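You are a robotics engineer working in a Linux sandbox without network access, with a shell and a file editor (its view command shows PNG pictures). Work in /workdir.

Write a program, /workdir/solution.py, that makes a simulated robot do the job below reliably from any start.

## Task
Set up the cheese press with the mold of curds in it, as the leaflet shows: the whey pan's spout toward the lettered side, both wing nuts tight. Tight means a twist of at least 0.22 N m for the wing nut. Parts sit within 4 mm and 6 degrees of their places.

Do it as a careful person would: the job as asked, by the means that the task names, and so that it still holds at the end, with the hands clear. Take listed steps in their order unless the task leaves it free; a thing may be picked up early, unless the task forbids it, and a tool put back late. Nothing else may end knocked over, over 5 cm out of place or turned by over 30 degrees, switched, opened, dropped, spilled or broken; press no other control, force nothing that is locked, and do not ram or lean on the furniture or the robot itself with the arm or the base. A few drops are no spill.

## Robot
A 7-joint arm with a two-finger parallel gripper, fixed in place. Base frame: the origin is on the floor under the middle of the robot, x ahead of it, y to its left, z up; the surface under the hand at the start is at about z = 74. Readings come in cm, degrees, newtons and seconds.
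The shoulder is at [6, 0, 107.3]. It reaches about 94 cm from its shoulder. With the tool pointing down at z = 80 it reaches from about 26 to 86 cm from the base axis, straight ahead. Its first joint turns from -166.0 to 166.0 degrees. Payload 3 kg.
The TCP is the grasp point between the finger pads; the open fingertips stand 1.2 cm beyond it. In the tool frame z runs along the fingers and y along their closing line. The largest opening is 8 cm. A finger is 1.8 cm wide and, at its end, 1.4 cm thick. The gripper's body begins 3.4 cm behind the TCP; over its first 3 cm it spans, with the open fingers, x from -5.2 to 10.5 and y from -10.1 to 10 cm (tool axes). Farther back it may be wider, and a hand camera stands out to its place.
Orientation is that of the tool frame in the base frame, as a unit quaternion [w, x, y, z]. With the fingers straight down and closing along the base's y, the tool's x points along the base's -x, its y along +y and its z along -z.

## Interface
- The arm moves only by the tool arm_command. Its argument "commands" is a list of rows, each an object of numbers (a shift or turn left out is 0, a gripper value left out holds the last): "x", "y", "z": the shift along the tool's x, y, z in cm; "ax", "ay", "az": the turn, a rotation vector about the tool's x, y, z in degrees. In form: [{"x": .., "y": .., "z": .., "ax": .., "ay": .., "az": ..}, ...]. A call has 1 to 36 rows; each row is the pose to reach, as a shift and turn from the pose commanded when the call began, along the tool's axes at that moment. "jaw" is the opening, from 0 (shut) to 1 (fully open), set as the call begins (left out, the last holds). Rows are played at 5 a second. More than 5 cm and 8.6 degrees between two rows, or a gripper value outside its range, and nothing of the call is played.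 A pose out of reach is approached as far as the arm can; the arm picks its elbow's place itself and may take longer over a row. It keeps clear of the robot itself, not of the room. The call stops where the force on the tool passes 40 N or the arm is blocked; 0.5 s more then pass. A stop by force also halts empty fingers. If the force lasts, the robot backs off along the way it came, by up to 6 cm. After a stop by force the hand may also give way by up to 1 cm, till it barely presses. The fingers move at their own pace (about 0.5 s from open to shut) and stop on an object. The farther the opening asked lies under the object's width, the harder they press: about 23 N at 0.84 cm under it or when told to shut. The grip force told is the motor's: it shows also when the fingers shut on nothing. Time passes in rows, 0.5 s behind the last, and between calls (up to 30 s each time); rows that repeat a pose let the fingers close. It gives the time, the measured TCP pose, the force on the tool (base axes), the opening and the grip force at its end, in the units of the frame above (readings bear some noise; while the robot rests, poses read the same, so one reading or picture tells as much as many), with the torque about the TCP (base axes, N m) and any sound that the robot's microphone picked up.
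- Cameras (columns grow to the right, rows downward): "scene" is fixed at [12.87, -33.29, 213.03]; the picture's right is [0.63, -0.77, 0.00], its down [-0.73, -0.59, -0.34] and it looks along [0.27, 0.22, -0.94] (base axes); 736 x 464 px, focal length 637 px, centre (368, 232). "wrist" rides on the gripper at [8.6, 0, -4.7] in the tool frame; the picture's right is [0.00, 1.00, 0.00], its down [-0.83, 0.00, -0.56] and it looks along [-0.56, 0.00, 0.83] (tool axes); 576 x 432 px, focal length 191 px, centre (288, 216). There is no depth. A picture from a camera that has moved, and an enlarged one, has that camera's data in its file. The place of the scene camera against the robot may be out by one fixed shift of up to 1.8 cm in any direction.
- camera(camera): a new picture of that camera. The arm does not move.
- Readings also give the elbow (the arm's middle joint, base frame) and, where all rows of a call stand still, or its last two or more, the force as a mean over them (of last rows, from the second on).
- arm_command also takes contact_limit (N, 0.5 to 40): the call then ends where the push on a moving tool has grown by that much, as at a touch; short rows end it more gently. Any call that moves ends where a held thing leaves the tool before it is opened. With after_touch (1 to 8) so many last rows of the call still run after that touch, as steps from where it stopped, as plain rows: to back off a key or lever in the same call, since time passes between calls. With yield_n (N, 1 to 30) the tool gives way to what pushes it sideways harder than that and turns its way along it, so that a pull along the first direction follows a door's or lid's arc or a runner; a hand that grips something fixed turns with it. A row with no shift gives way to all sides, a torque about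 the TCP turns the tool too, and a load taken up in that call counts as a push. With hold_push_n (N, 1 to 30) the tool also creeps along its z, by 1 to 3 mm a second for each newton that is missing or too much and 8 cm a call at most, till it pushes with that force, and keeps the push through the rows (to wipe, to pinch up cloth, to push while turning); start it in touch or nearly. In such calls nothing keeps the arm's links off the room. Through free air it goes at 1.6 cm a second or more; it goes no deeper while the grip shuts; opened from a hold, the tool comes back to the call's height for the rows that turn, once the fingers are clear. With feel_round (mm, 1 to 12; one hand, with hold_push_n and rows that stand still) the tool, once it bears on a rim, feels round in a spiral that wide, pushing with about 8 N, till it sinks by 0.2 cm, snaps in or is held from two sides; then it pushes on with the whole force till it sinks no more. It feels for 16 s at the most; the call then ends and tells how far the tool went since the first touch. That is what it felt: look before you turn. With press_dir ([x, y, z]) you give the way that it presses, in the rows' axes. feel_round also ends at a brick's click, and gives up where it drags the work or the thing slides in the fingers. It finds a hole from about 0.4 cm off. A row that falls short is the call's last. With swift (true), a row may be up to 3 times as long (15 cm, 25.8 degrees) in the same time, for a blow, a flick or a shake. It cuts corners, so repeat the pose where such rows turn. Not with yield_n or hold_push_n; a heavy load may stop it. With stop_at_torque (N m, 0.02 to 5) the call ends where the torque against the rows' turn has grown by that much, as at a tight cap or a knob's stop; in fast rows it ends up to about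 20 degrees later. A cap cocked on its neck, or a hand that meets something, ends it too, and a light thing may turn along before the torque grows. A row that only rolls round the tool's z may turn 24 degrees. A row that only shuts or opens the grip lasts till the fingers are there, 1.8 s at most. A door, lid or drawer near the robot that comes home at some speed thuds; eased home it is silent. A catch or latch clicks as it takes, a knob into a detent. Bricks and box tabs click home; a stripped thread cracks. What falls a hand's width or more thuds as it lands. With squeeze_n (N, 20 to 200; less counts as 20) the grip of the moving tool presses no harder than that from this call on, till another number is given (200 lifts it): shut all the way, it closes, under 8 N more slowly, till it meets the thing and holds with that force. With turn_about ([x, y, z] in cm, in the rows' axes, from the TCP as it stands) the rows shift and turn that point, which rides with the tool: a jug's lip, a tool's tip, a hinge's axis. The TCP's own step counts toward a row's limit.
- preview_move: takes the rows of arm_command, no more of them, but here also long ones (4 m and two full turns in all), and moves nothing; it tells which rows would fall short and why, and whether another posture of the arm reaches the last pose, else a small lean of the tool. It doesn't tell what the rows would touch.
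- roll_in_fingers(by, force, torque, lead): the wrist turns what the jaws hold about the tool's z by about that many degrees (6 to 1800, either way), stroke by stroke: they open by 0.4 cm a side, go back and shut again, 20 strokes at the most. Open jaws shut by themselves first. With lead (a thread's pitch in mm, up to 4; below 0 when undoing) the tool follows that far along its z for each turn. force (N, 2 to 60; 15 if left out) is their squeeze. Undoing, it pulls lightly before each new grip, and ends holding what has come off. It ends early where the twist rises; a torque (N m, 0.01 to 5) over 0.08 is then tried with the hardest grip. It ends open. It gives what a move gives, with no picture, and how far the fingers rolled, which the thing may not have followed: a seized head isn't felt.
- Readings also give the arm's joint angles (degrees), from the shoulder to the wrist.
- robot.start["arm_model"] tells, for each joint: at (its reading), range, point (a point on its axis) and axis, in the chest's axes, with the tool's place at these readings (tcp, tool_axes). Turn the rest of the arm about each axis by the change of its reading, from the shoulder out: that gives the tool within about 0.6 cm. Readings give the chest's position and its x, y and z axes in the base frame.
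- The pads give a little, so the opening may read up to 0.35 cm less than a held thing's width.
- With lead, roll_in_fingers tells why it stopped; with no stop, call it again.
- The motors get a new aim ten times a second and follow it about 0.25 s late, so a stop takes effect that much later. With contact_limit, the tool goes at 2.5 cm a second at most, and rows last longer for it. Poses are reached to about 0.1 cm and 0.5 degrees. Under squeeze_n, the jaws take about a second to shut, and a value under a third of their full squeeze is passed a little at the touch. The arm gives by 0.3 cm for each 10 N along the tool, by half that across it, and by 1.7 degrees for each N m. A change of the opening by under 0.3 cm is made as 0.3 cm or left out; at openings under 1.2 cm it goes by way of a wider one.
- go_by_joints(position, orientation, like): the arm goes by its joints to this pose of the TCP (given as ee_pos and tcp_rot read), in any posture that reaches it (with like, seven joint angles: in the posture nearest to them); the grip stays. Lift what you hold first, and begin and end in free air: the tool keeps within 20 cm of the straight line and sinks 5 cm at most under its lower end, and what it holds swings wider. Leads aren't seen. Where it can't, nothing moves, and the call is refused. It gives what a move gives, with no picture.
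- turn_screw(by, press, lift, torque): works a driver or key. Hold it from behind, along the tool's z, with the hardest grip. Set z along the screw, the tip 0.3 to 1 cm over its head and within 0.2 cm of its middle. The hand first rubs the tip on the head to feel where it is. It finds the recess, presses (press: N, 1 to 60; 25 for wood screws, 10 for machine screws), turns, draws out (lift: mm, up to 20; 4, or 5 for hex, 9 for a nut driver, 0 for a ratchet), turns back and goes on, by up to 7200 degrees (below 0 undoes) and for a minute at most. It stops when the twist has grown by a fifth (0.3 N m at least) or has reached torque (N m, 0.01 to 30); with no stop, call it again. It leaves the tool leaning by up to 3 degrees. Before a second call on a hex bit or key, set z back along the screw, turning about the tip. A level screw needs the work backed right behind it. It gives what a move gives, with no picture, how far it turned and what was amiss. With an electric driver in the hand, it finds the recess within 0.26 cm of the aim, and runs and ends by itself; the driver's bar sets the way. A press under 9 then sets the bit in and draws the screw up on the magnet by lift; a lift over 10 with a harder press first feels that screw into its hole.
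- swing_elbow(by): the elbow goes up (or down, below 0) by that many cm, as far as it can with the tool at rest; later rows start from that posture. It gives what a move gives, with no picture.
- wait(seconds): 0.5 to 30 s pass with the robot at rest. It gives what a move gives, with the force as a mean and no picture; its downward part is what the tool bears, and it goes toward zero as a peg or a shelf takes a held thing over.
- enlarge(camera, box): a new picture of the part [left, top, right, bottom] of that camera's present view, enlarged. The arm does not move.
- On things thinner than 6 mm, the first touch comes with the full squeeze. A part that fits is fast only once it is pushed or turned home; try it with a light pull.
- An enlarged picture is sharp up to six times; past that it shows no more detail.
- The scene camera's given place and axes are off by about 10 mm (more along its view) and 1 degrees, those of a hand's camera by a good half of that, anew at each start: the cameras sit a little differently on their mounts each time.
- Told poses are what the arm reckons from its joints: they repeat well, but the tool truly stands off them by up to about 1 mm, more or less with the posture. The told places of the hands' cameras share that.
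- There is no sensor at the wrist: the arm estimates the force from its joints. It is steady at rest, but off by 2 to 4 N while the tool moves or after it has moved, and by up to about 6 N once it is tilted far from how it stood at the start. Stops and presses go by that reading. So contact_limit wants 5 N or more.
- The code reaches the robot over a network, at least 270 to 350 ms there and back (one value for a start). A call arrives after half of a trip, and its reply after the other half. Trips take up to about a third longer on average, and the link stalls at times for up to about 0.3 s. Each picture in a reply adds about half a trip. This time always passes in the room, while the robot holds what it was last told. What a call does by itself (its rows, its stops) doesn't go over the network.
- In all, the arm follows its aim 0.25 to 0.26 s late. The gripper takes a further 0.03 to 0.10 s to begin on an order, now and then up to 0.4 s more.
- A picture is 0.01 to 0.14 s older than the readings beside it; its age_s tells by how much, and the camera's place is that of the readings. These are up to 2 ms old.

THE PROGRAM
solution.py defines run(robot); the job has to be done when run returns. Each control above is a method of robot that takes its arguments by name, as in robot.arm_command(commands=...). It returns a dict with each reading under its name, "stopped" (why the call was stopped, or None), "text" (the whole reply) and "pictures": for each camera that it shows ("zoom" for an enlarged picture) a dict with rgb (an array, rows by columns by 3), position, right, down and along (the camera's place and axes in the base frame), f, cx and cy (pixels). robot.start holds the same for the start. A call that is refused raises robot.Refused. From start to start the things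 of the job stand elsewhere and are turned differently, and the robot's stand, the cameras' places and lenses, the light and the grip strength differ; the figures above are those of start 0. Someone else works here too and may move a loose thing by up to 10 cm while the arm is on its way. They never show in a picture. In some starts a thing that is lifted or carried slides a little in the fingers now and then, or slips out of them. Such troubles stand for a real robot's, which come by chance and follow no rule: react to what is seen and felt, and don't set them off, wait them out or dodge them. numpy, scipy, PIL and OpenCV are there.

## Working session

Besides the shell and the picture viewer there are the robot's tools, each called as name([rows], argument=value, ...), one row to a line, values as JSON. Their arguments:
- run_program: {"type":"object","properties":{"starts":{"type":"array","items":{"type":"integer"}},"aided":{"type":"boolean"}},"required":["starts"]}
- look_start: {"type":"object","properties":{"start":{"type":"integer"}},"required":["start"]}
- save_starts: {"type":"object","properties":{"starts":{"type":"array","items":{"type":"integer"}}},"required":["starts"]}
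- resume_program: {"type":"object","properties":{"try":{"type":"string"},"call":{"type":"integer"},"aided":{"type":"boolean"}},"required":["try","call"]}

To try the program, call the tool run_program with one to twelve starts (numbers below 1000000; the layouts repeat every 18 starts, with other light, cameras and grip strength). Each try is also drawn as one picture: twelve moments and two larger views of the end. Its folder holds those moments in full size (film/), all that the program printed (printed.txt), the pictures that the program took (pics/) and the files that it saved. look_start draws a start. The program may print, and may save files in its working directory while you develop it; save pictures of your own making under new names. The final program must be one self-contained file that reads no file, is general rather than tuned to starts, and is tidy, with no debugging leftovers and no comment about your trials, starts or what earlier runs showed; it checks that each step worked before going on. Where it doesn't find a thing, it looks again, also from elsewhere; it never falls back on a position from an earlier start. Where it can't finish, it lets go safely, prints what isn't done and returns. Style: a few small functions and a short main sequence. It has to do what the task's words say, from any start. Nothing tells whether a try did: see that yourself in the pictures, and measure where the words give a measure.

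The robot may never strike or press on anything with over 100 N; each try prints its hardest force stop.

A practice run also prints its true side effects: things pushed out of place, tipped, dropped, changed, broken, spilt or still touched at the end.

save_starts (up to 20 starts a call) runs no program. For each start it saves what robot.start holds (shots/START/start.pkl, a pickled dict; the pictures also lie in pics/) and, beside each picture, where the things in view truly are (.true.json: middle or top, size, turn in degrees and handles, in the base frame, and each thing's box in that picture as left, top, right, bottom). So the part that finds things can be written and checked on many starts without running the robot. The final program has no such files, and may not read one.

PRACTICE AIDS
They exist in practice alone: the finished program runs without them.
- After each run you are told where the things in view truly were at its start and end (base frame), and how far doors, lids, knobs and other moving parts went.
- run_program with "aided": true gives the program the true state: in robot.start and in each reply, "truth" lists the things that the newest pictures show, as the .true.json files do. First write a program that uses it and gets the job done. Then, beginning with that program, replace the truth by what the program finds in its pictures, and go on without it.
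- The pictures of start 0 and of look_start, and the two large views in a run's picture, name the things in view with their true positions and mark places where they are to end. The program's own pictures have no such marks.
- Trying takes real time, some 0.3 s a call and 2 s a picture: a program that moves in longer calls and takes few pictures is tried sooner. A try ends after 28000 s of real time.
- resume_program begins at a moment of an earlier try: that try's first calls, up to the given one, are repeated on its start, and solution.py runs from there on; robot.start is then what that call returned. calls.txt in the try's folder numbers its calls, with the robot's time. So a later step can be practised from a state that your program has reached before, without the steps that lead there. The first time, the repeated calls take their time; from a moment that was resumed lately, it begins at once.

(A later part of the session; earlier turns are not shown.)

```bash
cd /workdir && ls -la . dev dev/src && wc -l dev/src/*.py && cat dev/src/10_geometry.py dev/src/20_parts.py
```

```text
.:
total 120
drwxr-xr-x  7 agent agent  4096 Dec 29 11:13 .
drwxr-xr-x 22 root  root   4096 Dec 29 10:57 ..
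drwxr-xr-x  3 agent agent  4096 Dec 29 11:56 dev
drwxr-xr-x  2 agent agent  4096 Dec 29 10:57 pics
drwxr-xr-x 20 agent agent  4096 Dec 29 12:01 runs
drwxr-xr-x 20 agent agent  4096 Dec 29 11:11 shots
-rw-r--r--  1 agent agent 93722 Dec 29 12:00 solution.py
drwxr-xr-x  3 agent agent  4096 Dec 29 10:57 start0

dev:
total 19684
drwxr-xr-x 3 agent agent    4096 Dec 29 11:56 .
drwxr-xr-x 7 agent agent    4096 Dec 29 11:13 ..
-rw-r--r-- 1 agent agent 1699512 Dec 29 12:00 a.png
-rw-r--r-- 1 agent agent 2305783 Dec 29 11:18 b.png
-rw-r--r-- 1 agent agent     567 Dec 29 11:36 build.py
-rw-r--r-- 1 agent agent    2935 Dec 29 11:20 collect.py
-rw-r--r-- 1 agent agent     598 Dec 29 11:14 grid.py
-rw-r--r-- 1 agent agent    6427 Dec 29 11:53 hook.py
-rw-r--r-- 1 agent agent     520 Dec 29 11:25 m1.py
-rw-r--r-- 1 agent agent    2053 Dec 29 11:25 m2.py
-rw-r--r-- 1 agent agent    1580 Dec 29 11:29 m3.py
-rw-r--r-- 1 agent agent     867 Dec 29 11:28 m4.py
-rw-r--r-- 1 agent agent 3141994 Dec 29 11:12 m_scene0.png
-rw-r--r-- 1 agent agent 3159219 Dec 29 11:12 m_scene1.png
-rw-r--r-- 1 agent agent 3217489 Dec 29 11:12 m_scene2.png
-rw-r--r-- 1 agent agent 2263993 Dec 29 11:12 m_wrist0.png
-rw-r--r-- 1 agent agent 2192447 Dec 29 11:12 m_wrist1.png
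-rw-r--r-- 1 agent agent 2066915 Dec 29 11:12 m_wrist2.png
-rw-r--r-- 1 agent agent     830 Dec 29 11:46 main1.py
-rw-r--r-- 1 agent agent    1603 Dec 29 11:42 main2.py
-rw-r--r-- 1 agent agent     744 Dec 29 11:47 main3.py
-rw-r--r-- 1 agent agent    1718 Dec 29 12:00 main4.py
-rw-r--r-- 1 agent agent    5589 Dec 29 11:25 meas.py
-rw-r--r-- 1 agent agent     946 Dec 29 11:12 mont.py
-rw-r--r-- 1 agent agent    1826 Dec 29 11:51 off.py
-rw-r--r-- 1 agent agent     835 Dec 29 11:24 press.pkl
-rw-r--r-- 1 agent agent     936 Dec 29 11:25 press2.pkl
drwxr-xr-x 2 agent agent    4096 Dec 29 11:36 src
-rw-r--r-- 1 agent agent    1741 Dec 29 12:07 t1.py

dev/src:
total 60
drwxr-xr-x 2 agent agent  4096 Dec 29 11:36 .
drwxr-xr-x 3 agent agent  4096 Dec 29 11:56 ..
-rw-r--r-- 1 agent agent  4864 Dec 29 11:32 10_geometry.py
-rw-r--r-- 1 agent agent  5934 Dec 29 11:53 20_parts.py
-rw-r--r-- 1 agent agent  8662 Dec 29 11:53 30_vision.py
-rw-r--r-- 1 agent agent 12684 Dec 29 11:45 50_arm.py
-rw-r--r-- 1 agent agent  7280 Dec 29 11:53 60_steps.py
  121 dev/src/10_geometry.py
  121 dev/src/20_parts.py
  159 dev/src/30_vision.py
  248 dev/src/50_arm.py
  149 dev/src/60_steps.py
  798 total
import functools
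import itertools
from dataclasses import dataclass

import cv2
import numpy as np
from scipy.optimize import least_squares
from scipy.spatial import ConvexHull, cKDTree
from scipy.spatial.transform import Rotation

# ---------------------------------------------------------------- poses (4 x 4, cm, degrees)


def pose(x=0.0, y=0.0, z=0.0, rx=0.0, ry=0.0, rz=0.0):
    """A shift and a rotation vector as a pose."""
    t = np.eye(4)
    t[:3, :3] = Rotation.from_rotvec([rx, ry, rz], degrees=True).as_matrix()
    t[:3, 3] = x, y, z
    return t


def unpose(t):
    return np.r_[t[:3, 3], Rotation.from_matrix(t[:3, :3]).as_rotvec(degrees=True)]


def inv(t):
    return np.linalg.inv(t)


def apply(t, points):
    return np.asarray(points, float) @ t[:3, :3].T + t[:3, 3]


def unit(v):
    return v / (np.linalg.norm(v, axis=-1, keepdims=True) + 1e-12)


def heading(v):
    return np.degrees(np.arctan2(v[1], v[0]))


def wrap(angle, period=360):
    return (angle + period / 2) % period - period / 2


# ---------------------------------------------------------------- shapes


def hull(points):
    """Vertices and outward triangles of a convex solid."""
    points = np.array(points, float)
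    solid = ConvexHull(points)
    faces = solid.simplices.copy()
    a, b, c = points[faces].transpose(1, 0, 2)
    flipped = np.sum(np.cross(b - a, c - a) * solid.equations[:, :3], axis=1) < 0
    faces[flipped] = faces[flipped, ::-1]
    return points, faces


def block(xs, ys, zs, chamfer=0.0):
    corners = np.array(list(itertools.product(xs, ys, zs)), float)
    inward = chamfer * np.sign(corners.mean(axis=0) - corners)
    return hull(np.vstack([corners + inward * keep for keep in 1 - np.eye(3)]) if chamfer else corners)


def lathe(profile, sides=40, x=0.0):
    """A (radius, z) profile, outside going up, turned round the z axis; four sides make it square."""
    turn = (np.arange(sides) + 0.5) * 2 * np.pi / sides
    grow = 2 ** 0.5 if sides == 4 else 1
    points = [(x + grow * r * np.cos(a), grow * r * np.sin(a), z) for r, z in profile for a in turn]
    faces = []
    for ring, k in itertools.product(range(0, len(points) - sides, sides), range(sides)):
        a, b = ring + k, ring + (k + 1) % sides
        faces += [(a, b, b + sides), (a, b + sides, a + sides)]
    return np.array(points), np.array(faces)


class Shape:
    """A triangle mesh that knows which of its edges can show in a picture."""

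    def __init__(self, *pieces):
        starts = np.cumsum([0] + [len(points) for points, _ in pieces])
        self.points = np.vstack([points for points, _ in pieces])
        faces = np.vstack([faces + start for (_, faces), start in zip(pieces, starts)])
        a, b, c = self.points[faces].transpose(1, 0, 2)
        normals = np.cross(b - a, c - a)
        real = np.linalg.norm(normals, axis=1) > 1e-9
        self.faces, normals = faces[real], unit(normals[real])
        sides = {}
        for face, normal in zip(self.faces, normals):
            for edge in itertools.combinations(sorted(face), 2):
                sides.setdefault(edge, []).append(normal)
        sides = {edge: n for edge, n in sides.items() if len(n) == 2 and n[0] @ n[1] < 0.9999}
        self.edges, self.normals = np.array(list(sides)), np.array(list(sides.values()))
        self.sharp = np.sum(self.normals[:, 0] * self.normals[:, 1], axis=1) < 0.5
        self.low, self.high = self.points.min(axis=0), self.points.max(axis=0)

    def cloud(self):
        """Points on the surface, about 0.6 cm apart."""
        corners = self.points[self.faces]
        areas = np.linalg.norm(np.cross(corners[:, 1] - corners[:, 0], corners[:, 2] - corners[:, 0]), axis=1)
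        random = np.random.default_rng(0)
        picks = random.choice(len(areas), int(8 * areas.sum()), p=areas / areas.sum())
        points = np.einsum('nk,nkj->nj', random.dirichlet([1, 1, 1], len(picks)), corners[picks])
        return points[np.unique(np.round(points / 0.6), axis=0, return_index=True)[1]]

    def outline(self, eye):
        """The end points' indices of the contours and creases that face an eye."""
        facing = np.einsum('eij,ej->ei', self.normals, eye - self.points[self.edges[:, 0]]) > 0
        return self.edges[(facing[:, 0] != facing[:, 1]) | (self.sharp & facing.all(axis=1))]

    def hides(self, eye, points):
        """Which of the points the shape hides from an eye."""
        a, b, c = (self.points[self.faces] - eye).transpose(1, 0, 2)
        volume = np.sum(a * np.cross(b, c), axis=1)
        a, b, c, volume = (v[volume < 0] for v in (a, b, c, volume))
        rays = points - eye
        rays = rays - 0.08 * unit(rays)
        u, v, w = (rays @ np.cross(p, q).T for p, q in ((a, b), (b, c), (c, a)))
        return ((u <= 0) & (v <= 0) & (w <= 0) & (u + v + w < volume)).any(axis=1)


# ---------------------------------------------------------------- the things of the job
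# Each frame has its origin under the thing's middle. In the press's frame the rods stand on the
# x axis, and the lettered side, the one with the two short cleats, faces -y, as the pan's spout does.

TABLE = 74.0
BOARD, ROD_X, ROD_TOP = 3.38, 9.5, 23.1
PITCH = 0.125


def press_shape():
    cleat = BOARD, BOARD + 0.83
    pieces = [block((-12.96, 12.96), (-7.98, 8.47), (0, BOARD), 0.21), block((-4.48, 4.48), (6.52, 7.47), cleat, 0.16)]
    for s in (-1, 1):
        pieces += [block((s * 6.33, s * 7.27), (-4.47, 4.47), cleat, 0.16),
                   block((s * 3.03, s * 5.47), (-7.28, -6.33), cleat, 0.16),
                   lathe([(0.755, BOARD), (0.755, 4.0), (0, 4.0)], 6, s * ROD_X),
                   lathe([(0.4, 4.0), (0.4, ROD_TOP - 0.2), (0.2, ROD_TOP), (0, ROD_TOP)], 20, s * ROD_X)]
    return Shape(*pieces)


def pan_shape():
    spout = -9.35, -6.05
    return Shape(lathe([(6.06, 0), (6.06, 1.97), (5.82, 1.97), (5.82, 0.4), (0, 0.4)], 4),
                 block((-1.35, 1.35), spout, (0.2, 0.4)), *[block((s * 1.17, s * 1.36), spout, (0.2, 1.2)) for s in (-1, 1)])


def bar_shape(width, height):
    holes = [lathe([(0.6, height), (0.52, height), (0.52, 0)], 24, s * ROD_X) for s in (-1, 1)]
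    return Shape(block((-11.79, 11.79), (-width / 2, width / 2), (0, height)), *holes)


def nut_shape():
    wing = [(0.7, 1.25), (1.45, 2.42), (2.15, 2.42), (2.4, 1.67), (2.0, 0.7), (0.9, 0.45)]
    wings = [hull([(s * x, y, z) for x, z in wing for y in (-0.17, 0.17)]) for s in (-1, 1)]
    return Shape(lathe([(0.43, 0), (1.11, 0), (0.8, 1.26), (0.43, 1.26), (0.43, 0)], 32), *wings)


def tool_pose(x, y, z, yaw=0.0, tilt=0.0, roll=0.0):
    """Fingers down, the camera's side toward yaw; a positive tilt raises the camera's side."""
    return pose(x, y, z, rz=yaw) @ pose(rx=180) @ pose(ry=tilt) @ pose(rx=roll)


@dataclass(eq=False)
class Grip:
    at: np.ndarray      # the tool in the part's frame
    width: float
    opening: float
    cost: float = 0.0
    seats: bool = True  # False: good only for bringing the part to a better place


def grips(width, opening, places, tilts=(0,), yaws=(0,), rolls=(0,), seats=True):
    return [Grip(tool_pose(*place, yaw, tilt, roll), width, opening,
                 0.1 * n + abs(tilt - tilts[0]) / 40 + abs(roll) / 20, seats)
            for (n, place), tilt, yaw, roll in itertools.product(enumerate(places), tilts, yaws, rolls)]


def bar_grips(width, height):
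    """The tilt shows the camera one hole and keeps the camera over that hole's rod."""
    return (grips(width, width + 2.0, [(x, 0, height) for x in (0.5, 1.5, 2.5)], (18, 26))
            + grips(width, width + 2.4, [(x, 0, height + 0.1) for x in (0, 2.5, -2.5, 5, -5)], (0, 20, -20, 35), seats=False)
            + grips(width, width + 2.4, [(x, 0, height + 0.6) for x in (0, 4, -4)], (0, 15), rolls=(-20, -12, 12, 20), seats=False))


@dataclass(eq=False)
class Kind:
    name: str
    shape: Shape
    period: int         # the least turn after which it looks the same; 0 if it is round
    grips: list
    entry: float        # how far over its seat its foot first meets something

    @property
    def turns(self):
        return np.arange(0, 360, self.period or 15)


PRESS = Kind('press', press_shape(), 360, [], 0)
PAN = Kind('whey pan', pan_shape(), 360,
           grips(0.2, 2.0, [(0, 6, 2.25), (2, 6, 2.25), (-2, 6, 2.25), (3.2, -6, 2.25), (-3.2, -6, 2.25)], (0, 12, -12), (0, 180))
           + grips(0.2, 2.0, [(6, 0, 2), (-6, 0, 2)], (0, 20), (90, 270), seats=False), 0.9)
MOLD = Kind('mold', Shape(lathe([(0, 0), (5.26, 0), (5.26, 8.17), (4.91, 8.17), (4.91, 5.4), (0, 5.4)], 64)), 0,
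            grips(0.4, 2.6, [(0, 5.08, 7.6)], (0, 15, 30), (0, 180)), 1.9)
FOLLOWER = Kind('follower disc', Shape(lathe([(0, 0), (4.55, 0), (4.8, 0.25), (4.8, 1.48), (1.1, 1.48), (1.1, 3.08), (0.9, 3.28), (0, 3.28)], 64)), 0,
                grips(2.2, 4.6, [(0, 0, 3.05)], (0, 12, -12, 24, 36)), 2.8)
PUSHER = Kind('pusher block', Shape(lathe([(0, 0), (2.7, 0), (2.7, 4.28), (2.59, 4.39), (0, 4.39)], 48)), 0,
              grips(5.4, 7.8, [(0, 0, 3.8)], (0, 12, -12, 24, -24, 36, 48)), 1.9)
PRESSURE_BAR = Kind('pressure bar', bar_shape(4.18, 1.78), 180, bar_grips(4.2, 1.7), 8.2)
SPRING = Kind('spring', Shape(lathe([(0.7, 0), (0.9, 0), (1.02, 0.13), (1.02, 3.27), (0.92, 3.4), (0.8, 3.4), (0.7, 3.27), (0.7, 0)], 24)), 0,
              grips(2.0, 4.0, [(0, 0, 3.5)], (0, 12, -12, 24, -24, 36)), 6.4)
TOP_BAR = Kind('top bar', bar_shape(3.0, 1.59), 180, bar_grips(3.0, 1.65), 3.0)
NUT = Kind('wing nut', nut_shape(), 180,
           grips(4.8, 6.8, [(0, 0, 2.0)], yaws=(90,))
           + grips(4.8, 6.8, [(0, 0, 2.0)], (15, -15, 30), (90,), seats=False)
           + grips(0.4, 2.4, [(1.7, 0, 2.3)], (0, 15, -15, 30), (0, 180), seats=False), 1.4)
LOOSE = {PAN: 1, MOLD: 1, FOLLOWER: 1, PUSHER: 1, PRESSURE_BAR: 1, SPRING: 2, TOP_BAR: 1, NUT: 2}

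# The leaflet's steps: each part, and its place along the rods' line and over the table.
STEPS = [(PAN, 0, BOARD), (MOLD, 0, 3.8), (FOLLOWER, 0, 9.15), (PUSHER, 0, 10.63), (PRESSURE_BAR, 0, 15.0),
         (SPRING, -ROD_X, 16.8), (SPRING, ROD_X, 16.8), (TOP_BAR, 0, 20.2), (NUT, -ROD_X, 21.8), (NUT, ROD_X, 21.8)]


@dataclass(eq=False)
class Thing:
    kind: Kind
    at: np.ndarray
    seated: bool = False


@functools.cache
def hand_shape(opening):
    """The hand as its camera sees it, a little oversize."""
    pieces = [block((-2.1, 2.1), (-10, 10), (-11, -3.4))]
    for s in (-1, 1):
        def corners(profile):
            return [(x, s * (opening / 2 + y), z) for x in (-1.05, 1.05) for y, z in profile]
        pieces += [hull(corners([(-0.05, 1.25), (1.5, 1.25), (1.5, -0.6), (-0.05, -0.6)])),
                   hull(corners([(0.7, -0.4), (1.7, -0.4), (2.9, -2.2), (2.9, -3.5), (1.2, -3.5), (1.2, -2.0)]))]
    return Shape(*pieces)
```

```bash
cd /workdir && cat dev/src/30_vision.py
```

```text
# ---------------------------------------------------------------- fitting shapes to pictures

CAMERA = pose(8.58, 0, -4.7, ry=-34.2) @ pose(rz=90)
LEVEL = np.array([1.0, 1.0, 0, 0, 0, 1.0])


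class View:
    """A picture of the hand's camera; `at` is the camera's pose once its mount's error is taken out."""

    def __init__(self, picture, mount, opening):
        self.rgb, self.f = picture['rgb'], picture['f']
        self.centre = np.array([picture['cx'], picture['cy']]) - 0.5
        self.size = np.array(self.rgb.shape[1::-1])
        self.told = pose(*picture['position'])
        axes = np.array([picture['right'], picture['down'], picture['along']]).T
        self.told[:3, :3] = Rotation.from_matrix(axes).as_matrix()
        self.at, self.tool = self.told @ mount, self.told @ inv(CAMERA)
        self.hand = hand_shape(round(opening, 1))
        self.image = cv2.GaussianBlur(np.sqrt(self.rgb.astype(np.float32) + 10), (0, 0), 0.8)

    def project(self, points):
        return self.f * points[..., :2] / np.maximum(points[..., 2:], 0.1) + self.centre

    def pixels(self, points):
        return self.project(apply(inv(self.at), points))

    def shows(self, pixels, border=3):
        return ((pixels > border) & (pixels < self.size - 1 - border)).all(axis=-1)

    def scale(self, point):
        """Pixels per cm at a point."""
        return self.f / max(apply(inv(self.at), point)[2], 3)

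    def edges(self, shape, at, others=(), count=400):
        """Points along the shape's visible edges, and the edges' directions, in the shape's frame."""
        eye, to_camera = self.at[:3, 3], inv(self.at) @ at
        ends = shape.points[shape.outline(apply(inv(at), eye))]
        lengths = np.linalg.norm(ends[:, 1] - ends[:, 0], axis=1)
        marks = (np.arange(3 * count) + 0.5) * lengths.sum() / (3 * count)
        k = np.searchsorted(np.cumsum(lengths), marks)
        along = unit(ends[k, 1] - ends[k, 0])
        points = ends[k, 1] - along * (np.cumsum(lengths)[k] - marks)[:, None]
        seen = self.shows(self.project(apply(to_camera, points)))
        points, along = points[seen], along[seen]
        pixels = self.project(apply(to_camera, points))
        apart = np.unique(np.round(pixels / 2), axis=0, return_index=True)[1]
        apart = np.sort(apart)[::max(1, round(len(apart) / count))]
        points, along = points[apart], along[apart]
        for cover, cover_at in [(shape, at), (self.hand, self.tool), *others]:
            seen = ~cover.hides(apply(inv(cover_at), eye), apply(inv(cover_at) @ at, points))
            points, along = points[seen], along[seen]
        return points, along

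    def lines(self, points, along, at):
        """The pixels of edge points and the edges' normals there."""
        pixels = self.pixels(apply(at, points))
        return pixels, unit(self.pixels(apply(at, points + 0.02 * along)) - pixels)[:, ::-1] * [1, -1]

    def nearest_edges(self, pixels, normals, reach):
        """How far along each normal the picture has an edge, and how strong that is (0 to 1)."""
        steps = np.arange(-reach - 1.5, reach + 1.6, 0.5)
        line = pixels[:, None] + steps[:, None] * normals[:, None]
        aside = (normals[:, ::-1] * [1.5, -1.5])[:, None]
        profile = sum(sample(self.image, line + k * aside, cv2.INTER_CUBIC) for k in (-1, 0, 1)) / 3
        slope = np.linalg.norm(profile[:, 2:] - profile[:, :-2], axis=2)
        left, middle, right, steps = slope[:, :-2], slope[:, 1:-1], slope[:, 2:], steps[2:-2]
        peaks = np.where((middle >= left) & (middle >= right), middle, 0)
        best = np.arange(len(pixels)), (peaks * np.exp(-(steps / reach) ** 2)).argmax(axis=1)
        bend = np.minimum(left[best] - 2 * middle[best] + right[best], -1e-6)
        offsets = steps[best[1]] + np.clip(0.25 * (left[best] - right[best]) / bend, -0.25, 0.25)
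        return offsets, np.clip((peaks[best] - 0.15) / 0.45, 0, 1)

    def edge_field(self, blur):
        """The edges' directions as doubled angles, so that both signs of contrast count alike."""
        gx, gy = (cv2.Sobel(self.image, cv2.CV_32F, *order, scale=1 / 8) for order in ((1, 0), (0, 1)))
        field = np.dstack([(gx * gx - gy * gy).sum(axis=2), (2 * gx * gy).sum(axis=2)])
        field /= (gx * gx + gy * gy).sum(axis=2, keepdims=True) + 0.1
        return cv2.GaussianBlur(field, (0, 0), blur) * max(blur, 1.5)


def sample(image, pixels, method=cv2.INTER_LINEAR):
    return cv2.remap(image, pixels.astype(np.float32), None, method, borderMode=cv2.BORDER_REPLICATE)


def search(shape, at, views, ranges, step, others=(), pivot=None):
    """The best pose on a grid of shifts (cm) and turns (degrees) in the pivot's frame."""
    pivot = at if pivot is None else pivot
    arm = np.linalg.norm(apply(inv(pivot) @ at, shape.cloud)[:, :2], axis=1).max()
    steps = [step] * 3 + [np.degrees(step / arm)] * 3
    axes = [np.linspace(-r, r, 2 * int(np.ceil(r / s)) + 1) for r, s in zip(ranges, steps)]
    grid = np.array(list(itertools.product(*axes)))
    turns, scores = Rotation.from_rotvec(grid[:, 3:], degrees=True).as_matrix(), np.zeros(len(grid))
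    for view in views:
        points, along = view.edges(shape, at, others, 160)
        if len(points) < 10:
            continue
        field = view.edge_field(max(0.8, 0.55 * step * view.scale(at[:3, 3])))
        ends = apply(inv(pivot) @ at, [points, points + 0.05 * along])
        for chunk in np.array_split(np.arange(len(grid)), len(grid) // 1000 + 1):
            moved = ends[:, None] @ turns[chunk].transpose(0, 2, 1) + grid[chunk, None, :3]
            first, second = view.project(apply(inv(view.at) @ pivot, moved))
            tx, ty = np.moveaxis(unit(second - first), -1, 0)
            found = sample(field, first) * view.shows(first)[..., None]
            scores[chunk] += np.mean(found[..., 0] * (ty * ty - tx * tx) - found[..., 1] * 2 * tx * ty, axis=1)
    return pivot @ pose(*grid[scores.argmax()]) @ inv(pivot) @ at


def fit(shape, at, views, spread=LEVEL, reach=0.3, others=(), pivot=None, mount=None):
    """Pulls the shape's edges onto the pictures' edges. Gives its pose and the share of edges found.

    spread tells how far the pose may be off, in the pivot's frame. With mount, the camera's mount
    error is fitted along with it, and that matrix and the views are updated.
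    """
    pivot = at if pivot is None else pivot
    spread = np.r_[spread, np.repeat([1.5, 1.0], 3) * (mount is not None)]
    free, x, start = spread > 0, np.zeros(12), np.eye(4) if mount is None else mount.copy()

    def arrange(values):
        x[free] = values
        if mount is not None:
            mount[:] = start @ pose(*x[6:])
            for view in views:
                view.at = view.told @ mount
        return pivot @ pose(*x[:6]) @ inv(pivot) @ at

    def misfit(values):
        now, errors = arrange(values), [values / spread[free]]
        for view, points, pixels, normals, weight, span in matches:
            error = 3 * np.sum((view.pixels(apply(now, points)) - pixels) * normals, axis=1) / span
            errors.append(np.sign(error) * np.sqrt(weight * np.log1p(error ** 2)))
        return np.concatenate(errors)

    for share in (1, 0.7, 0.45, 0.3, 0.2, 0.1):
        now, matches, found = arrange(x[free]), [], []
        for view in views:
            points, along = view.edges(shape, now, others)
            if len(points) < 10:
                continue
            scale = view.scale(apply(now, points.mean(axis=0)))
            span = max(2.0, max(share * reach, 0.07) * scale)
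            pixels, normals = view.lines(points, along, now)
            offsets, strength = view.nearest_edges(pixels, normals, span)
            matches.append((view, points, pixels + offsets[:, None] * normals, normals, strength * 60 / len(points), span))
            found.append(strength * (np.abs(offsets) < max(1.0, 0.045 * scale)))
        if not matches:
            return at, 0.0
        now = arrange(least_squares(misfit, x[free], method='lm', x_scale=spread[free], max_nfev=5 * (free.sum() + 1)).x)
    return now, float(np.concatenate(found).mean())


def locate(kind, at, views, shift, turn=0.0, others=()):
    """The pose of a level thing that lies within shift (cm) and turn (degrees) of a guess."""
    turn, step = turn * bool(kind.period), max(shift / 7, 0.1)
    at = search(kind.shape, at, views, [shift, shift, 0, 0, 0, turn], step, others)
    if step > 0.15:
        at = search(kind.shape, at, views, [2 * step, 2 * step, 0, 0, 0, min(turn, 20 * step)], max(step / 3, 0.1), others)
    return fit(kind.shape, at, views, [1, 1, 0, 0, 0, 5 * bool(kind.period)], 0.15, others)
```

```bash
cd /workdir && cat dev/src/50_arm.py
```

```text
# ---------------------------------------------------------------- the arm

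SHOULDER = np.array([6.0, 0.0])


class Trouble(Exception):
    """A step did not work out."""


class Arm:
    """Moves the tool in the base frame and takes pictures; `at` is where the tool is believed to be."""

    def __init__(self, robot):
        self.robot, self.mount, self.bias, self.load = robot, np.eye(4), np.zeros(3), None
        self.lens = robot.start['pictures']['wrist']
        self.take(robot.start)
        self.first = self.view(self.lens)

    def take(self, reading, aim=None):
        """Readings are noisy, so the aim counts as reached unless they clearly differ from it."""
        self.reading = reading
        w, x, y, z = reading['tcp_rot']
        self.at = pose(*(reading['ee_pos'] + self.bias))
        self.at[:3, :3] = Rotation.from_quat([x, y, z, w]).as_matrix()
        if aim is not None and not reading['stopped'] and near(self.at, aim, 0.25, 1.2):
            self.at = aim
        return reading['stopped']

    @property
    def width(self):
        return self.reading['grip_width']

    @property
    def joints(self):
        return np.array(self.reading['joint angles'])

    def view(self, picture):
        view = View(picture, self.mount, self.width)
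        self.bias += 0.3 * (view.tool[:3, 3] - self.reading['ee_pos'] - self.bias)
        self.at = view.tool
        return view

    def look(self, points=None, margin=1.0):
        """A picture, enlarged so that it holds the points and a margin (cm) round them."""
        if points is not None:
            size = np.array(self.lens['rgb'].shape[1::-1])
            points = apply(inv(self.at @ CAMERA @ self.mount), points)
            depth = np.maximum(points[:, 2:], 1.0)
            pixels = self.lens['f'] * points[:, :2] / depth + size / 2
            slack = self.lens['f'] * margin / depth
            low, high = np.clip((pixels - slack).min(axis=0), 0, size), np.clip((pixels + slack).max(axis=0), 0, size)
            half = size / 2 * max(1 / 6, ((high - low) / size).max())
            middle = np.clip((low + high) / 2, half, size - half)
            if half[0] < 0.47 * size[0]:
                box = np.r_[middle - half, middle + half].round().tolist()
                return self.view(self.robot.enlarge(camera='wrist', box=box)['pictures']['zoom'])
        return self.view(self.robot.camera(camera='wrist')['pictures']['wrist'])

    def play(self, steps, **options):
        rows = [dict(zip(('x', 'y', 'z', 'ax', 'ay', 'az'), map(float, step))) for step in steps]
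        return self.take(self.robot.arm_command(commands=rows, **options), self.at @ pose(*steps[-1]))

    def move(self, goal, speed=14.0, **options):
        """A straight move that starts and ends softly (speed in cm/s). Gives why it stopped, if it did."""
        step = unpose(inv(self.at) @ goal)
        rows = min(int(max(np.linalg.norm(step[:3]) * 5 / speed, np.linalg.norm(step[3:]) / 5)) + 1, 36)
        share = np.arange(1, rows + 1) / rows if 'contact_limit' in options else eased(rows)
        return self.play(np.outer(share, step), **options)

    def go(self, goal, speed=14.0):
        """A move through free air."""
        self.move(goal, speed)
        self.expect(goal)

    def glide(self, goal, roll):
        """A move round the robot's axis that brings the last joint to about roll."""
        begin, end = polar(self.at, self.joints[6]), polar(goal, roll)
        length = np.abs(end - begin) * [np.radians(max(begin[1], end[1])), 1, 1, 0, 0, 0]
        turn = abs(end[0] - begin[0] + end[3] - begin[3]) + np.linalg.norm((end - begin)[4:])
        rows = int(max(np.linalg.norm(length) / 2.8, turn / 5)) + 2
        path = [unpolar(begin + (end - begin) * share) for share in eased(rows)]
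        for first in range(0, rows, 36):
            if self.play([unpose(inv(self.at) @ at) for at in path[first:first + 36]]):
                break
        self.expect(goal)

    def expect(self, goal):
        if self.reading['stopped'] or not near(self.at, goal, 1.0, 4.0):
            raise Trouble(f'the arm did not arrive ({self.reading["stopped"] or "out of reach"})')

    def swing(self, goal, joints):
        """A move by the joints, into a given posture."""
        x, y, z, w = Rotation.from_matrix(goal[:3, :3]).as_quat().tolist()
        try:
            reading = self.robot.go_by_joints(position=(goal[:3, 3] - self.bias).tolist(), orientation=[w, x, y, z],
                                              like=joints.tolist())
        except self.robot.Refused as refusal:
            raise Trouble(f'the arm cannot go there ({refusal})') from None
        self.take(reading, goal)
        self.expect(goal)

    def fingers(self, opening):
        for _ in range(3):
            self.play(np.zeros((2, 6)), jaw=float(np.clip(opening / 8, 0, 1)))
            if abs(self.width - opening) < 0.4 or self.reading['finger_force'] > 8:
                break


def eased(rows):
    share = np.arange(1, rows + 1) / rows
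    return 3 * share ** 2 - 2 * share ** 3


def polar(at, roll):
    """A tool pose as azimuth, radius, height, twist (the one nearest to the last joint's roll) and lean."""
    out = at[:2, 3] - SHOULDER
    lean = Rotation.align_vectors(-at[:3, 2], [0, 0, 1])[0]
    yaw = heading(lean.inv().apply(at[:3, 0]))
    twist = wrap(yaw - heading(out) - 180 + roll) - roll
    return np.r_[heading(out), np.linalg.norm(out), at[2, 3], twist, apply(pose(rz=-heading(out)), lean.as_rotvec(degrees=True))[:2]]


def unpolar(values):
    azimuth, radius, z, twist, rx, ry = values
    return pose(*SHOULDER, rz=azimuth) @ pose(radius, 0, z, rx, ry) @ tool_pose(0, 0, 0, 180 + twist)


def near(a, b, shift, turn):
    step = unpose(inv(a) @ b)
    return np.linalg.norm(step[:3]) < shift and np.linalg.norm(step[3:]) < turn


def raised(at, by):
    return pose(z=by) @ at


def balls(xs, ys, zs, radius, margin):
    """Rows of (x, y, z, radius, wanted margin) that line a box."""
    axes = [np.linspace(min(v) + radius, max(v) - radius, int(np.ceil((np.ptp(v) - 2 * radius) / (1.4 * radius))) + 1)
            for v in (xs, ys, zs)]
    return [(*p, radius, margin) for p in itertools.product(*axes) if any(v in (a[0], a[-1]) for v, a in zip(p, axes))]


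@functools.cache
def hand_balls(opening):
    rows = (balls((-2.1, 2.1), (-10.1, 10.1), (-10.5, -3.4), 1.2, 1.0) + balls((-5.2, -2.4), (-1.6, 1.6), (-8.6, -4.7), 0.8, 1.0)
            + balls((-3, 3), (-9.5, 9.5), (-14.5, -10.5), 1.8, 1.2)
            + [(3 * np.cos(a), 3 * np.sin(a), z, 1.5, 1.2) for a in np.arange(12) * np.pi / 6 for z in (-11.8, -14)]
            + [(9.0, y, -6.7, 1.65, 1.0) for y in (-0.4, 0.4)] + [(x, 0, 0.4 * x - 10.7, 0.9, 1.0) for x in (3, 4.2, 5.4, 6.6)])
    for s in (-1, 1):
        inner = opening / 2
        rows += balls((-0.9, 0.9), (s * inner, s * (inner + 1.4)), (-0.5, 1.2), 0.45, 0.2)
        rows += [(x, s * (inner + y), z, 0.7, 0.4) for x in (-0.3, 0.3) for y, z in ((1.5, -1.2), (2.1, -2.1), (2.1, -3))]
    return np.array(rows)


class Chain:
    """The arm's kinematics, worked out for many postures at once."""

    def __init__(self, start):
        model = start['arm_model']
        self.zero, self.limits = np.array(model['at']), np.array(model['range'])
        self.points, self.axes = np.array(model['point']) + start['chest position'], unit(np.array(model['axis']))
        self.tool = pose(*np.add(model['tcp'], start['chest position']))
        self.tool[:3, :3] = Rotation.from_matrix(np.array(model['tool_axes']).T).as_matrix()
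        wrist, ahead, left = self.points[5], self.axes[4], self.axes[5]
        forearm = [(0, 0, 5), (0, 4.5, 5), (0, 8.5, 5), (5, 9, 4), (10, 9, 4), (14, 8, 4.2), (18, 5, 5.5), (23, 1, 6), (30, 0, 6)]
        head = [apply(self.tool, (0, 0, z)) for z in (-17, -21, -25)]
        self.balls = ([(4, wrist - back * ahead + side * left, r) for back, side, r in forearm]
                      + [(5, p, 4.8) for p in head + [(head[1] + wrist) / 2]])

    def links(self, joints):
        """For each posture and joint, how the link behind that joint has moved from the model's posture."""
        moves = np.tile(np.eye(4), (len(joints), 7, 1, 1))
        turns = Rotation.from_rotvec(((joints - self.zero)[..., None] * self.axes).reshape(-1, 3), degrees=True)
        moves[..., :3, :3] = turns.as_matrix().reshape(-1, 7, 3, 3)
        moves[..., :3, 3] = self.points - np.einsum('nkij,kj->nki', moves[..., :3, :3], self.points)
        for k in range(1, 7):
            moves[:, k] = moves[:, k - 1] @ moves[:, k]
        return moves

    def follow(self, goals, joints, rounds=6, weights=np.ones(7)):
        """Joint angles for tool poses, reached from the given ones by least motion, and their margins to the limits."""
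        for _ in range(rounds):
            moves = self.links(joints)
            axes = np.einsum('nkij,kj->nki', moves[..., :3, :3], self.axes)
            points = np.einsum('nkij,kj->nki', moves[..., :3, :3], self.points) + moves[..., :3, 3]
            tools = moves[:, 6] @ self.tool
            turn = Rotation.from_matrix(goals[:, :3, :3] @ tools[:, :3, :3].transpose(0, 2, 1)).as_rotvec()
            error = np.c_[goals[:, :3, 3] - tools[:, :3, 3], 30 * turn]
            slopes = np.dstack([np.cross(axes, tools[:, None, :3, 3] - points), 30 * axes]) * weights[:, None]
            step = np.degrees(slopes @ np.linalg.solve(slopes.transpose(0, 2, 1) @ slopes + 0.5 * np.eye(6), error[..., None]))[..., 0]
            joints = joints + step / np.maximum(1, np.abs(step).max(axis=1, keepdims=True) / 20)
            joints[:, 3] = np.maximum(joints[:, 3], 34)
        margins = np.minimum(joints - self.limits[:, 0], self.limits[:, 1] - joints) / [1, 1, 1, 0.4, 1, 1, 1]
        return joints, np.where(np.linalg.norm(error, axis=1) < 0.3, margins.min(axis=1), -1)

    def solve(self, goals, swivels):
        """The same for given angles of the third joint, which swings the elbow aside."""
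        azimuth = heading((goals[:, :2, 3] - SHOULDER).T)
        joints = np.tile([0.0, 10, 0, 110, 0, 60, 0], (len(goals), 1))
        joints[:, 0], joints[:, 2], joints[:, 6] = azimuth - swivels, swivels, azimuth - heading(goals[:, :2, 0].T) + 180
        joints = self.follow(goals, joints, 12, np.arange(7) != 2)[0]
        joints[:, 6] = wrap(joints[:, 6] - self.limits[6].mean()) + self.limits[6].mean()
        return self.follow(goals, joints, 3, np.arange(7) != 2)

    def room(self, joints, obstacles):
        """The forearm's and wrist's distance from the obstacles, in wanted margins."""
        moves = self.links(joints)
        gaps = [obstacles.query(moves[:, k, :3, :3] @ p + moves[:, k, :3, 3], distance_upper_bound=12)[0] - r
                for k, p, r in self.balls]
        return np.min(gaps, axis=0) / 2.0


def hand_room(tools, opening, obstacles):
    """The hand's distance from the obstacles and the table, in wanted margins, at these poses and over them."""
    rows = hand_balls(opening)
    centres = rows[:, :3] @ tools[:, :3, :3].transpose(0, 2, 1) + tools[:, None, :3, 3]
    gaps = np.min([obstacles.query(centres + [0, 0, up], distance_upper_bound=4)[0] for up in (0, 3, 7)], axis=0)
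    return ((np.minimum(gaps, centres[..., 2] - TABLE) - rows[:, 3]) / rows[:, 4]).min(axis=1)


@dataclass
class Stance:
    at: np.ndarray
    swivel: float = 0.0
    cost: float = 0.0


def best_stance(chain, tools, opening, obstacles):
    """Of several tool poses the one that the arm comes down to with most room; its cost is infinite if none will do."""
    tools = np.array(tools)
    hand = hand_room(tools, opening, obstacles)
    picks, swivels = np.array(list(itertools.product(np.argsort(-hand, kind='stable'), (0, -25, 25, -45, 45)))).T
    usable = hand[picks] >= min(0.3, hand.max())
    tools, hand, swivels = tools[picks[usable]], hand[picks[usable]], swivels[usable]
    joints, margin, room, goals = None, np.inf, np.inf, tools.copy()
    for share in 1, 0.65, 0.4, 0.2, 0:
        goals[:, 2, 3] = tools[:, 2, 3] + share * np.maximum(TABLE + 27 - tools[:, 2, 3], 0)
        joints, spare = chain.solve(goals, swivels) if joints is None else chain.follow(goals, joints)
        margin, room = np.minimum(margin, spare), np.minimum(room, chain.room(joints, obstacles))
    costs = (3 * np.maximum(1.6 - hand, 0) ** 2 + 3 * np.maximum(1.6 - room, 0) ** 2 + np.maximum(1 - margin / 25, 0) ** 2
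             + np.abs(swivels) / 80 + np.abs(joints[:, 6] + 20) / 400 + np.maximum(1 - (joints[:, 3] - 34) / 20, 0) ** 2)
    costs[(np.minimum(hand, room) < 0.3) | (margin < 5)] = np.inf
    k = costs.argmin()
    return Stance(tools[k], swivels[k], costs[k])
```

```bash
cd /workdir && cat dev/src/60_steps.py
```

```text
# ---------------------------------------------------------------- the job

SAFE = TABLE + 29.0
HELD = np.array([0.06, 0.04, 0.06, 0.7, 0.7, 0.7])


class Job:
    def __init__(self, robot):
        self.arm, self.chain = Arm(robot), Chain(robot.start)
        self.things, self.scenery, self.press = [], np.zeros((0, 3)), None
        self.held, self.hold = None, None

    def obstacles(self, without=None, axis=None):
        points = np.vstack([self.scenery] + [apply(t.at, t.kind.shape.cloud) for t in self.things if t is not without])
        if axis is not None:
            points = points[np.linalg.norm(points[:, :2] - axis[:2, 3], axis=1) > 0.7]
        return cKDTree(points)

    def others(self, thing):
        if self.held:
            self.held.at = self.arm.at @ self.hold
        return [(t.kind.shape, t.at) for t in self.things if t is not thing and near(t.at, thing.at, 30, 999)]

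    def aloft(self, at, swivel=0.0):
        """The pose over another at which the hand and its load pass over everything, and its joint angles."""
        points = hand_balls(8.0)[:, :3]
        if self.held:
            points = np.vstack([points, apply(self.hold, self.held.kind.shape.points)])
        at = raised(at, max(SAFE - apply(at, points)[:, 2].min(), 0))
        outward = unit(at[:2, 3] - SHOULDER) * np.sign(np.hypot(*at[:2, 3]) - 55)
        tools = np.array([pose(*-back * outward) @ at for back in range(0, 20, 2)])
        joints, margin = self.chain.solve(tools, np.full(len(tools), swivel))
        k = np.argmax((margin > 4) & (joints[:, 3] > 38))
        return tools[k], joints[k]

    def travel(self, at, swivel=0.0):
        """Up and across, to the air over a pose."""
        arm = self.arm
        up = self.aloft(arm.at)[0]
        if up[2, 3] > arm.at[2, 3] + 0.5:
            arm.go(up)
        goal, joints = self.aloft(at, swivel)
        arm.glide(goal, joints[6])
        while abs(arm.joints[2] - swivel) > 10:
            before = arm.joints[2]
            arm.swing(goal, self.chain.solve(goal[None], [before + np.clip(swivel - before, -30, 30)])[0][0])
            if abs(arm.joints[2] - swivel) > abs(before - swivel) - 5:
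                break

    def calibrate(self):
        """Sees the press from all round, which gives its pose and the camera's mount error."""
        press, views = self.press, []
        middle = raised(press.at, 0)[:3, 3]
        outward = heading(middle[:2] - SHOULDER)
        for turn, tilt, height in (-90, 20, 34), (-90, 0, 31), (0, 0, 32), (0, 25, 34), (45, 0, 41), (90, 0, 31), (90, 20, 34), (175, 0, 32):
            self.travel(tool_pose(*middle + [0, 0, height], outward + 180 + turn, tilt))
            views.append(self.arm.look(apply(press.at, press.kind.shape.points)))
        at = search(PRESS.shape, press.at, views, [1.5, 1.5, 0, 0, 0, 5], 0.4)
        for reach in 1.2, 0.3:
            at, quality = fit(PRESS.shape, at, views, [2, 2, 0, 0, 0, 5], reach, self.others(press), mount=self.arm.mount)
        if quality < 0.5:
            raise Trouble('the press cannot be made out')
        press.at = at

    def sight(self, thing, shift, turn):
        """Looks at a standing thing anew. Gives whether it is about where it was."""
        view = self.arm.look(apply(thing.at, thing.kind.shape.points), shift + 0.5)
        at, quality = locate(thing.kind, thing.at, [view], shift, turn, self.others(thing))
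        if quality > 0.45:
            thing.at = at
        return quality > 0.45

    def stance(self, kind, grip, at, obstacles):
        return best_stance(self.chain, [at @ pose(rz=turn) @ grip.at for turn in kind.turns], grip.opening, obstacles)

    def choose(self, thing, seat):
        """The grip that suits both the place where a thing lies and its seat."""
        kind, best = thing.kind, (np.inf,)
        around, around_seat = self.obstacles(thing), self.obstacles(thing, seat)
        for grip in sorted(kind.grips, key=lambda g: g.cost):
            if grip.seats and grip.cost < best[0]:
                pick, put = self.stance(kind, grip, thing.at, around), self.stance(kind, grip, seat, around_seat)
                if grip.cost + pick.cost + put.cost < best[0]:
                    best = grip.cost + pick.cost + put.cost, grip, pick, put
        if not np.isfinite(best[0]):
            raise Trouble(f'the {kind.name} cannot be reached')
        return best[1:]

    def pick(self, thing, grip, stance):
        arm = self.arm
        hold = inv(stance.at) @ thing.at
        self.travel(stance.at, stance.swivel)
        arm.fingers(grip.opening)
        for shift, height in (1.5, 6.0), (0.5, 2.5):
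            if not self.sight(thing, shift, 8 * shift) and not self.sight(thing, 11, 90):
                raise Trouble(f'the {thing.kind.name} is not where it was')
            arm.go(raised(thing.at @ inv(hold), height))
        if arm.move(thing.at @ inv(hold), 2.5, contact_limit=8):
            raise Trouble(f'the fingers met something at the {thing.kind.name}')
        arm.fingers(0)
        if abs(arm.width - grip.width) > 0.45:
            raise Trouble(f'the grip missed the {thing.kind.name}')
        self.held, self.hold = thing, inv(arm.at) @ thing.at
        arm.go(raised(arm.at, 3), 6)
        self.inspect()

    def inspect(self):
        """Measures how the part sits in the fingers."""
        arm, thing = self.arm, self.held
        shape = thing.kind.shape
        view = arm.look(apply(arm.at @ self.hold, shape.points))
        at, quality = fit(shape, arm.at @ self.hold, [view], HELD, 0.4, self.others(thing), arm.at)
        self.hold = inv(arm.at) @ at

    def carry_to(self, seat, height):
        """The tool's pose that brings the held part over a seat, turned as little as its symmetry allows."""
        now, period = self.arm.at @ self.hold, self.held.kind.period
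        turn = heading((inv(seat) @ now)[:2, 0])
        return raised(seat, height) @ pose(rz=turn - wrap(turn, period) if period else turn) @ inv(self.hold)

    def put(self, seat, grip, stance):
        arm, thing = self.arm, self.held
        self.travel(stance.at, stance.swivel)
        self.inspect()
        arm.go(self.carry_to(seat, thing.kind.entry + 1.5))
        self.inspect()
        arm.go(self.carry_to(seat, thing.kind.entry + 0.5))
        arm.move(self.carry_to(seat, -0.3), 2.0, contact_limit=7)
        thing.at = arm.at @ self.hold
        NOTE('seat', thing.kind.name, unpose(inv(seat) @ thing.at), 'z', thing.at[2, 3] - TABLE)
        if thing.kind is NUT:
            return
        arm.fingers(grip.opening)
        self.held, thing.seated = None, True
        thing.at = seat @ pose(rz=heading((inv(seat) @ thing.at)[:2, 0]))
        arm.go(raised(arm.at, 5), 8)
        self.sight(thing, 0.4, 3)

    def install(self, kind, x, z):
        seat = self.press.at @ pose(x, 0, z)
        if kind in (FOLLOWER, PUSHER):
            below = next(t for t in self.things if t.kind is (MOLD if kind is FOLLOWER else FOLLOWER))
            seat[:2, 3] = below.at[:2, 3]
        thing = min((t for t in self.things if t.kind is kind and not t.seated), key=lambda t: np.linalg.norm(t.at[:2, 3] - seat[:2, 3]))
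        grip, pick, put = self.choose(thing, seat)
        self.pick(thing, grip, pick)
        self.put(seat, grip, put)
```

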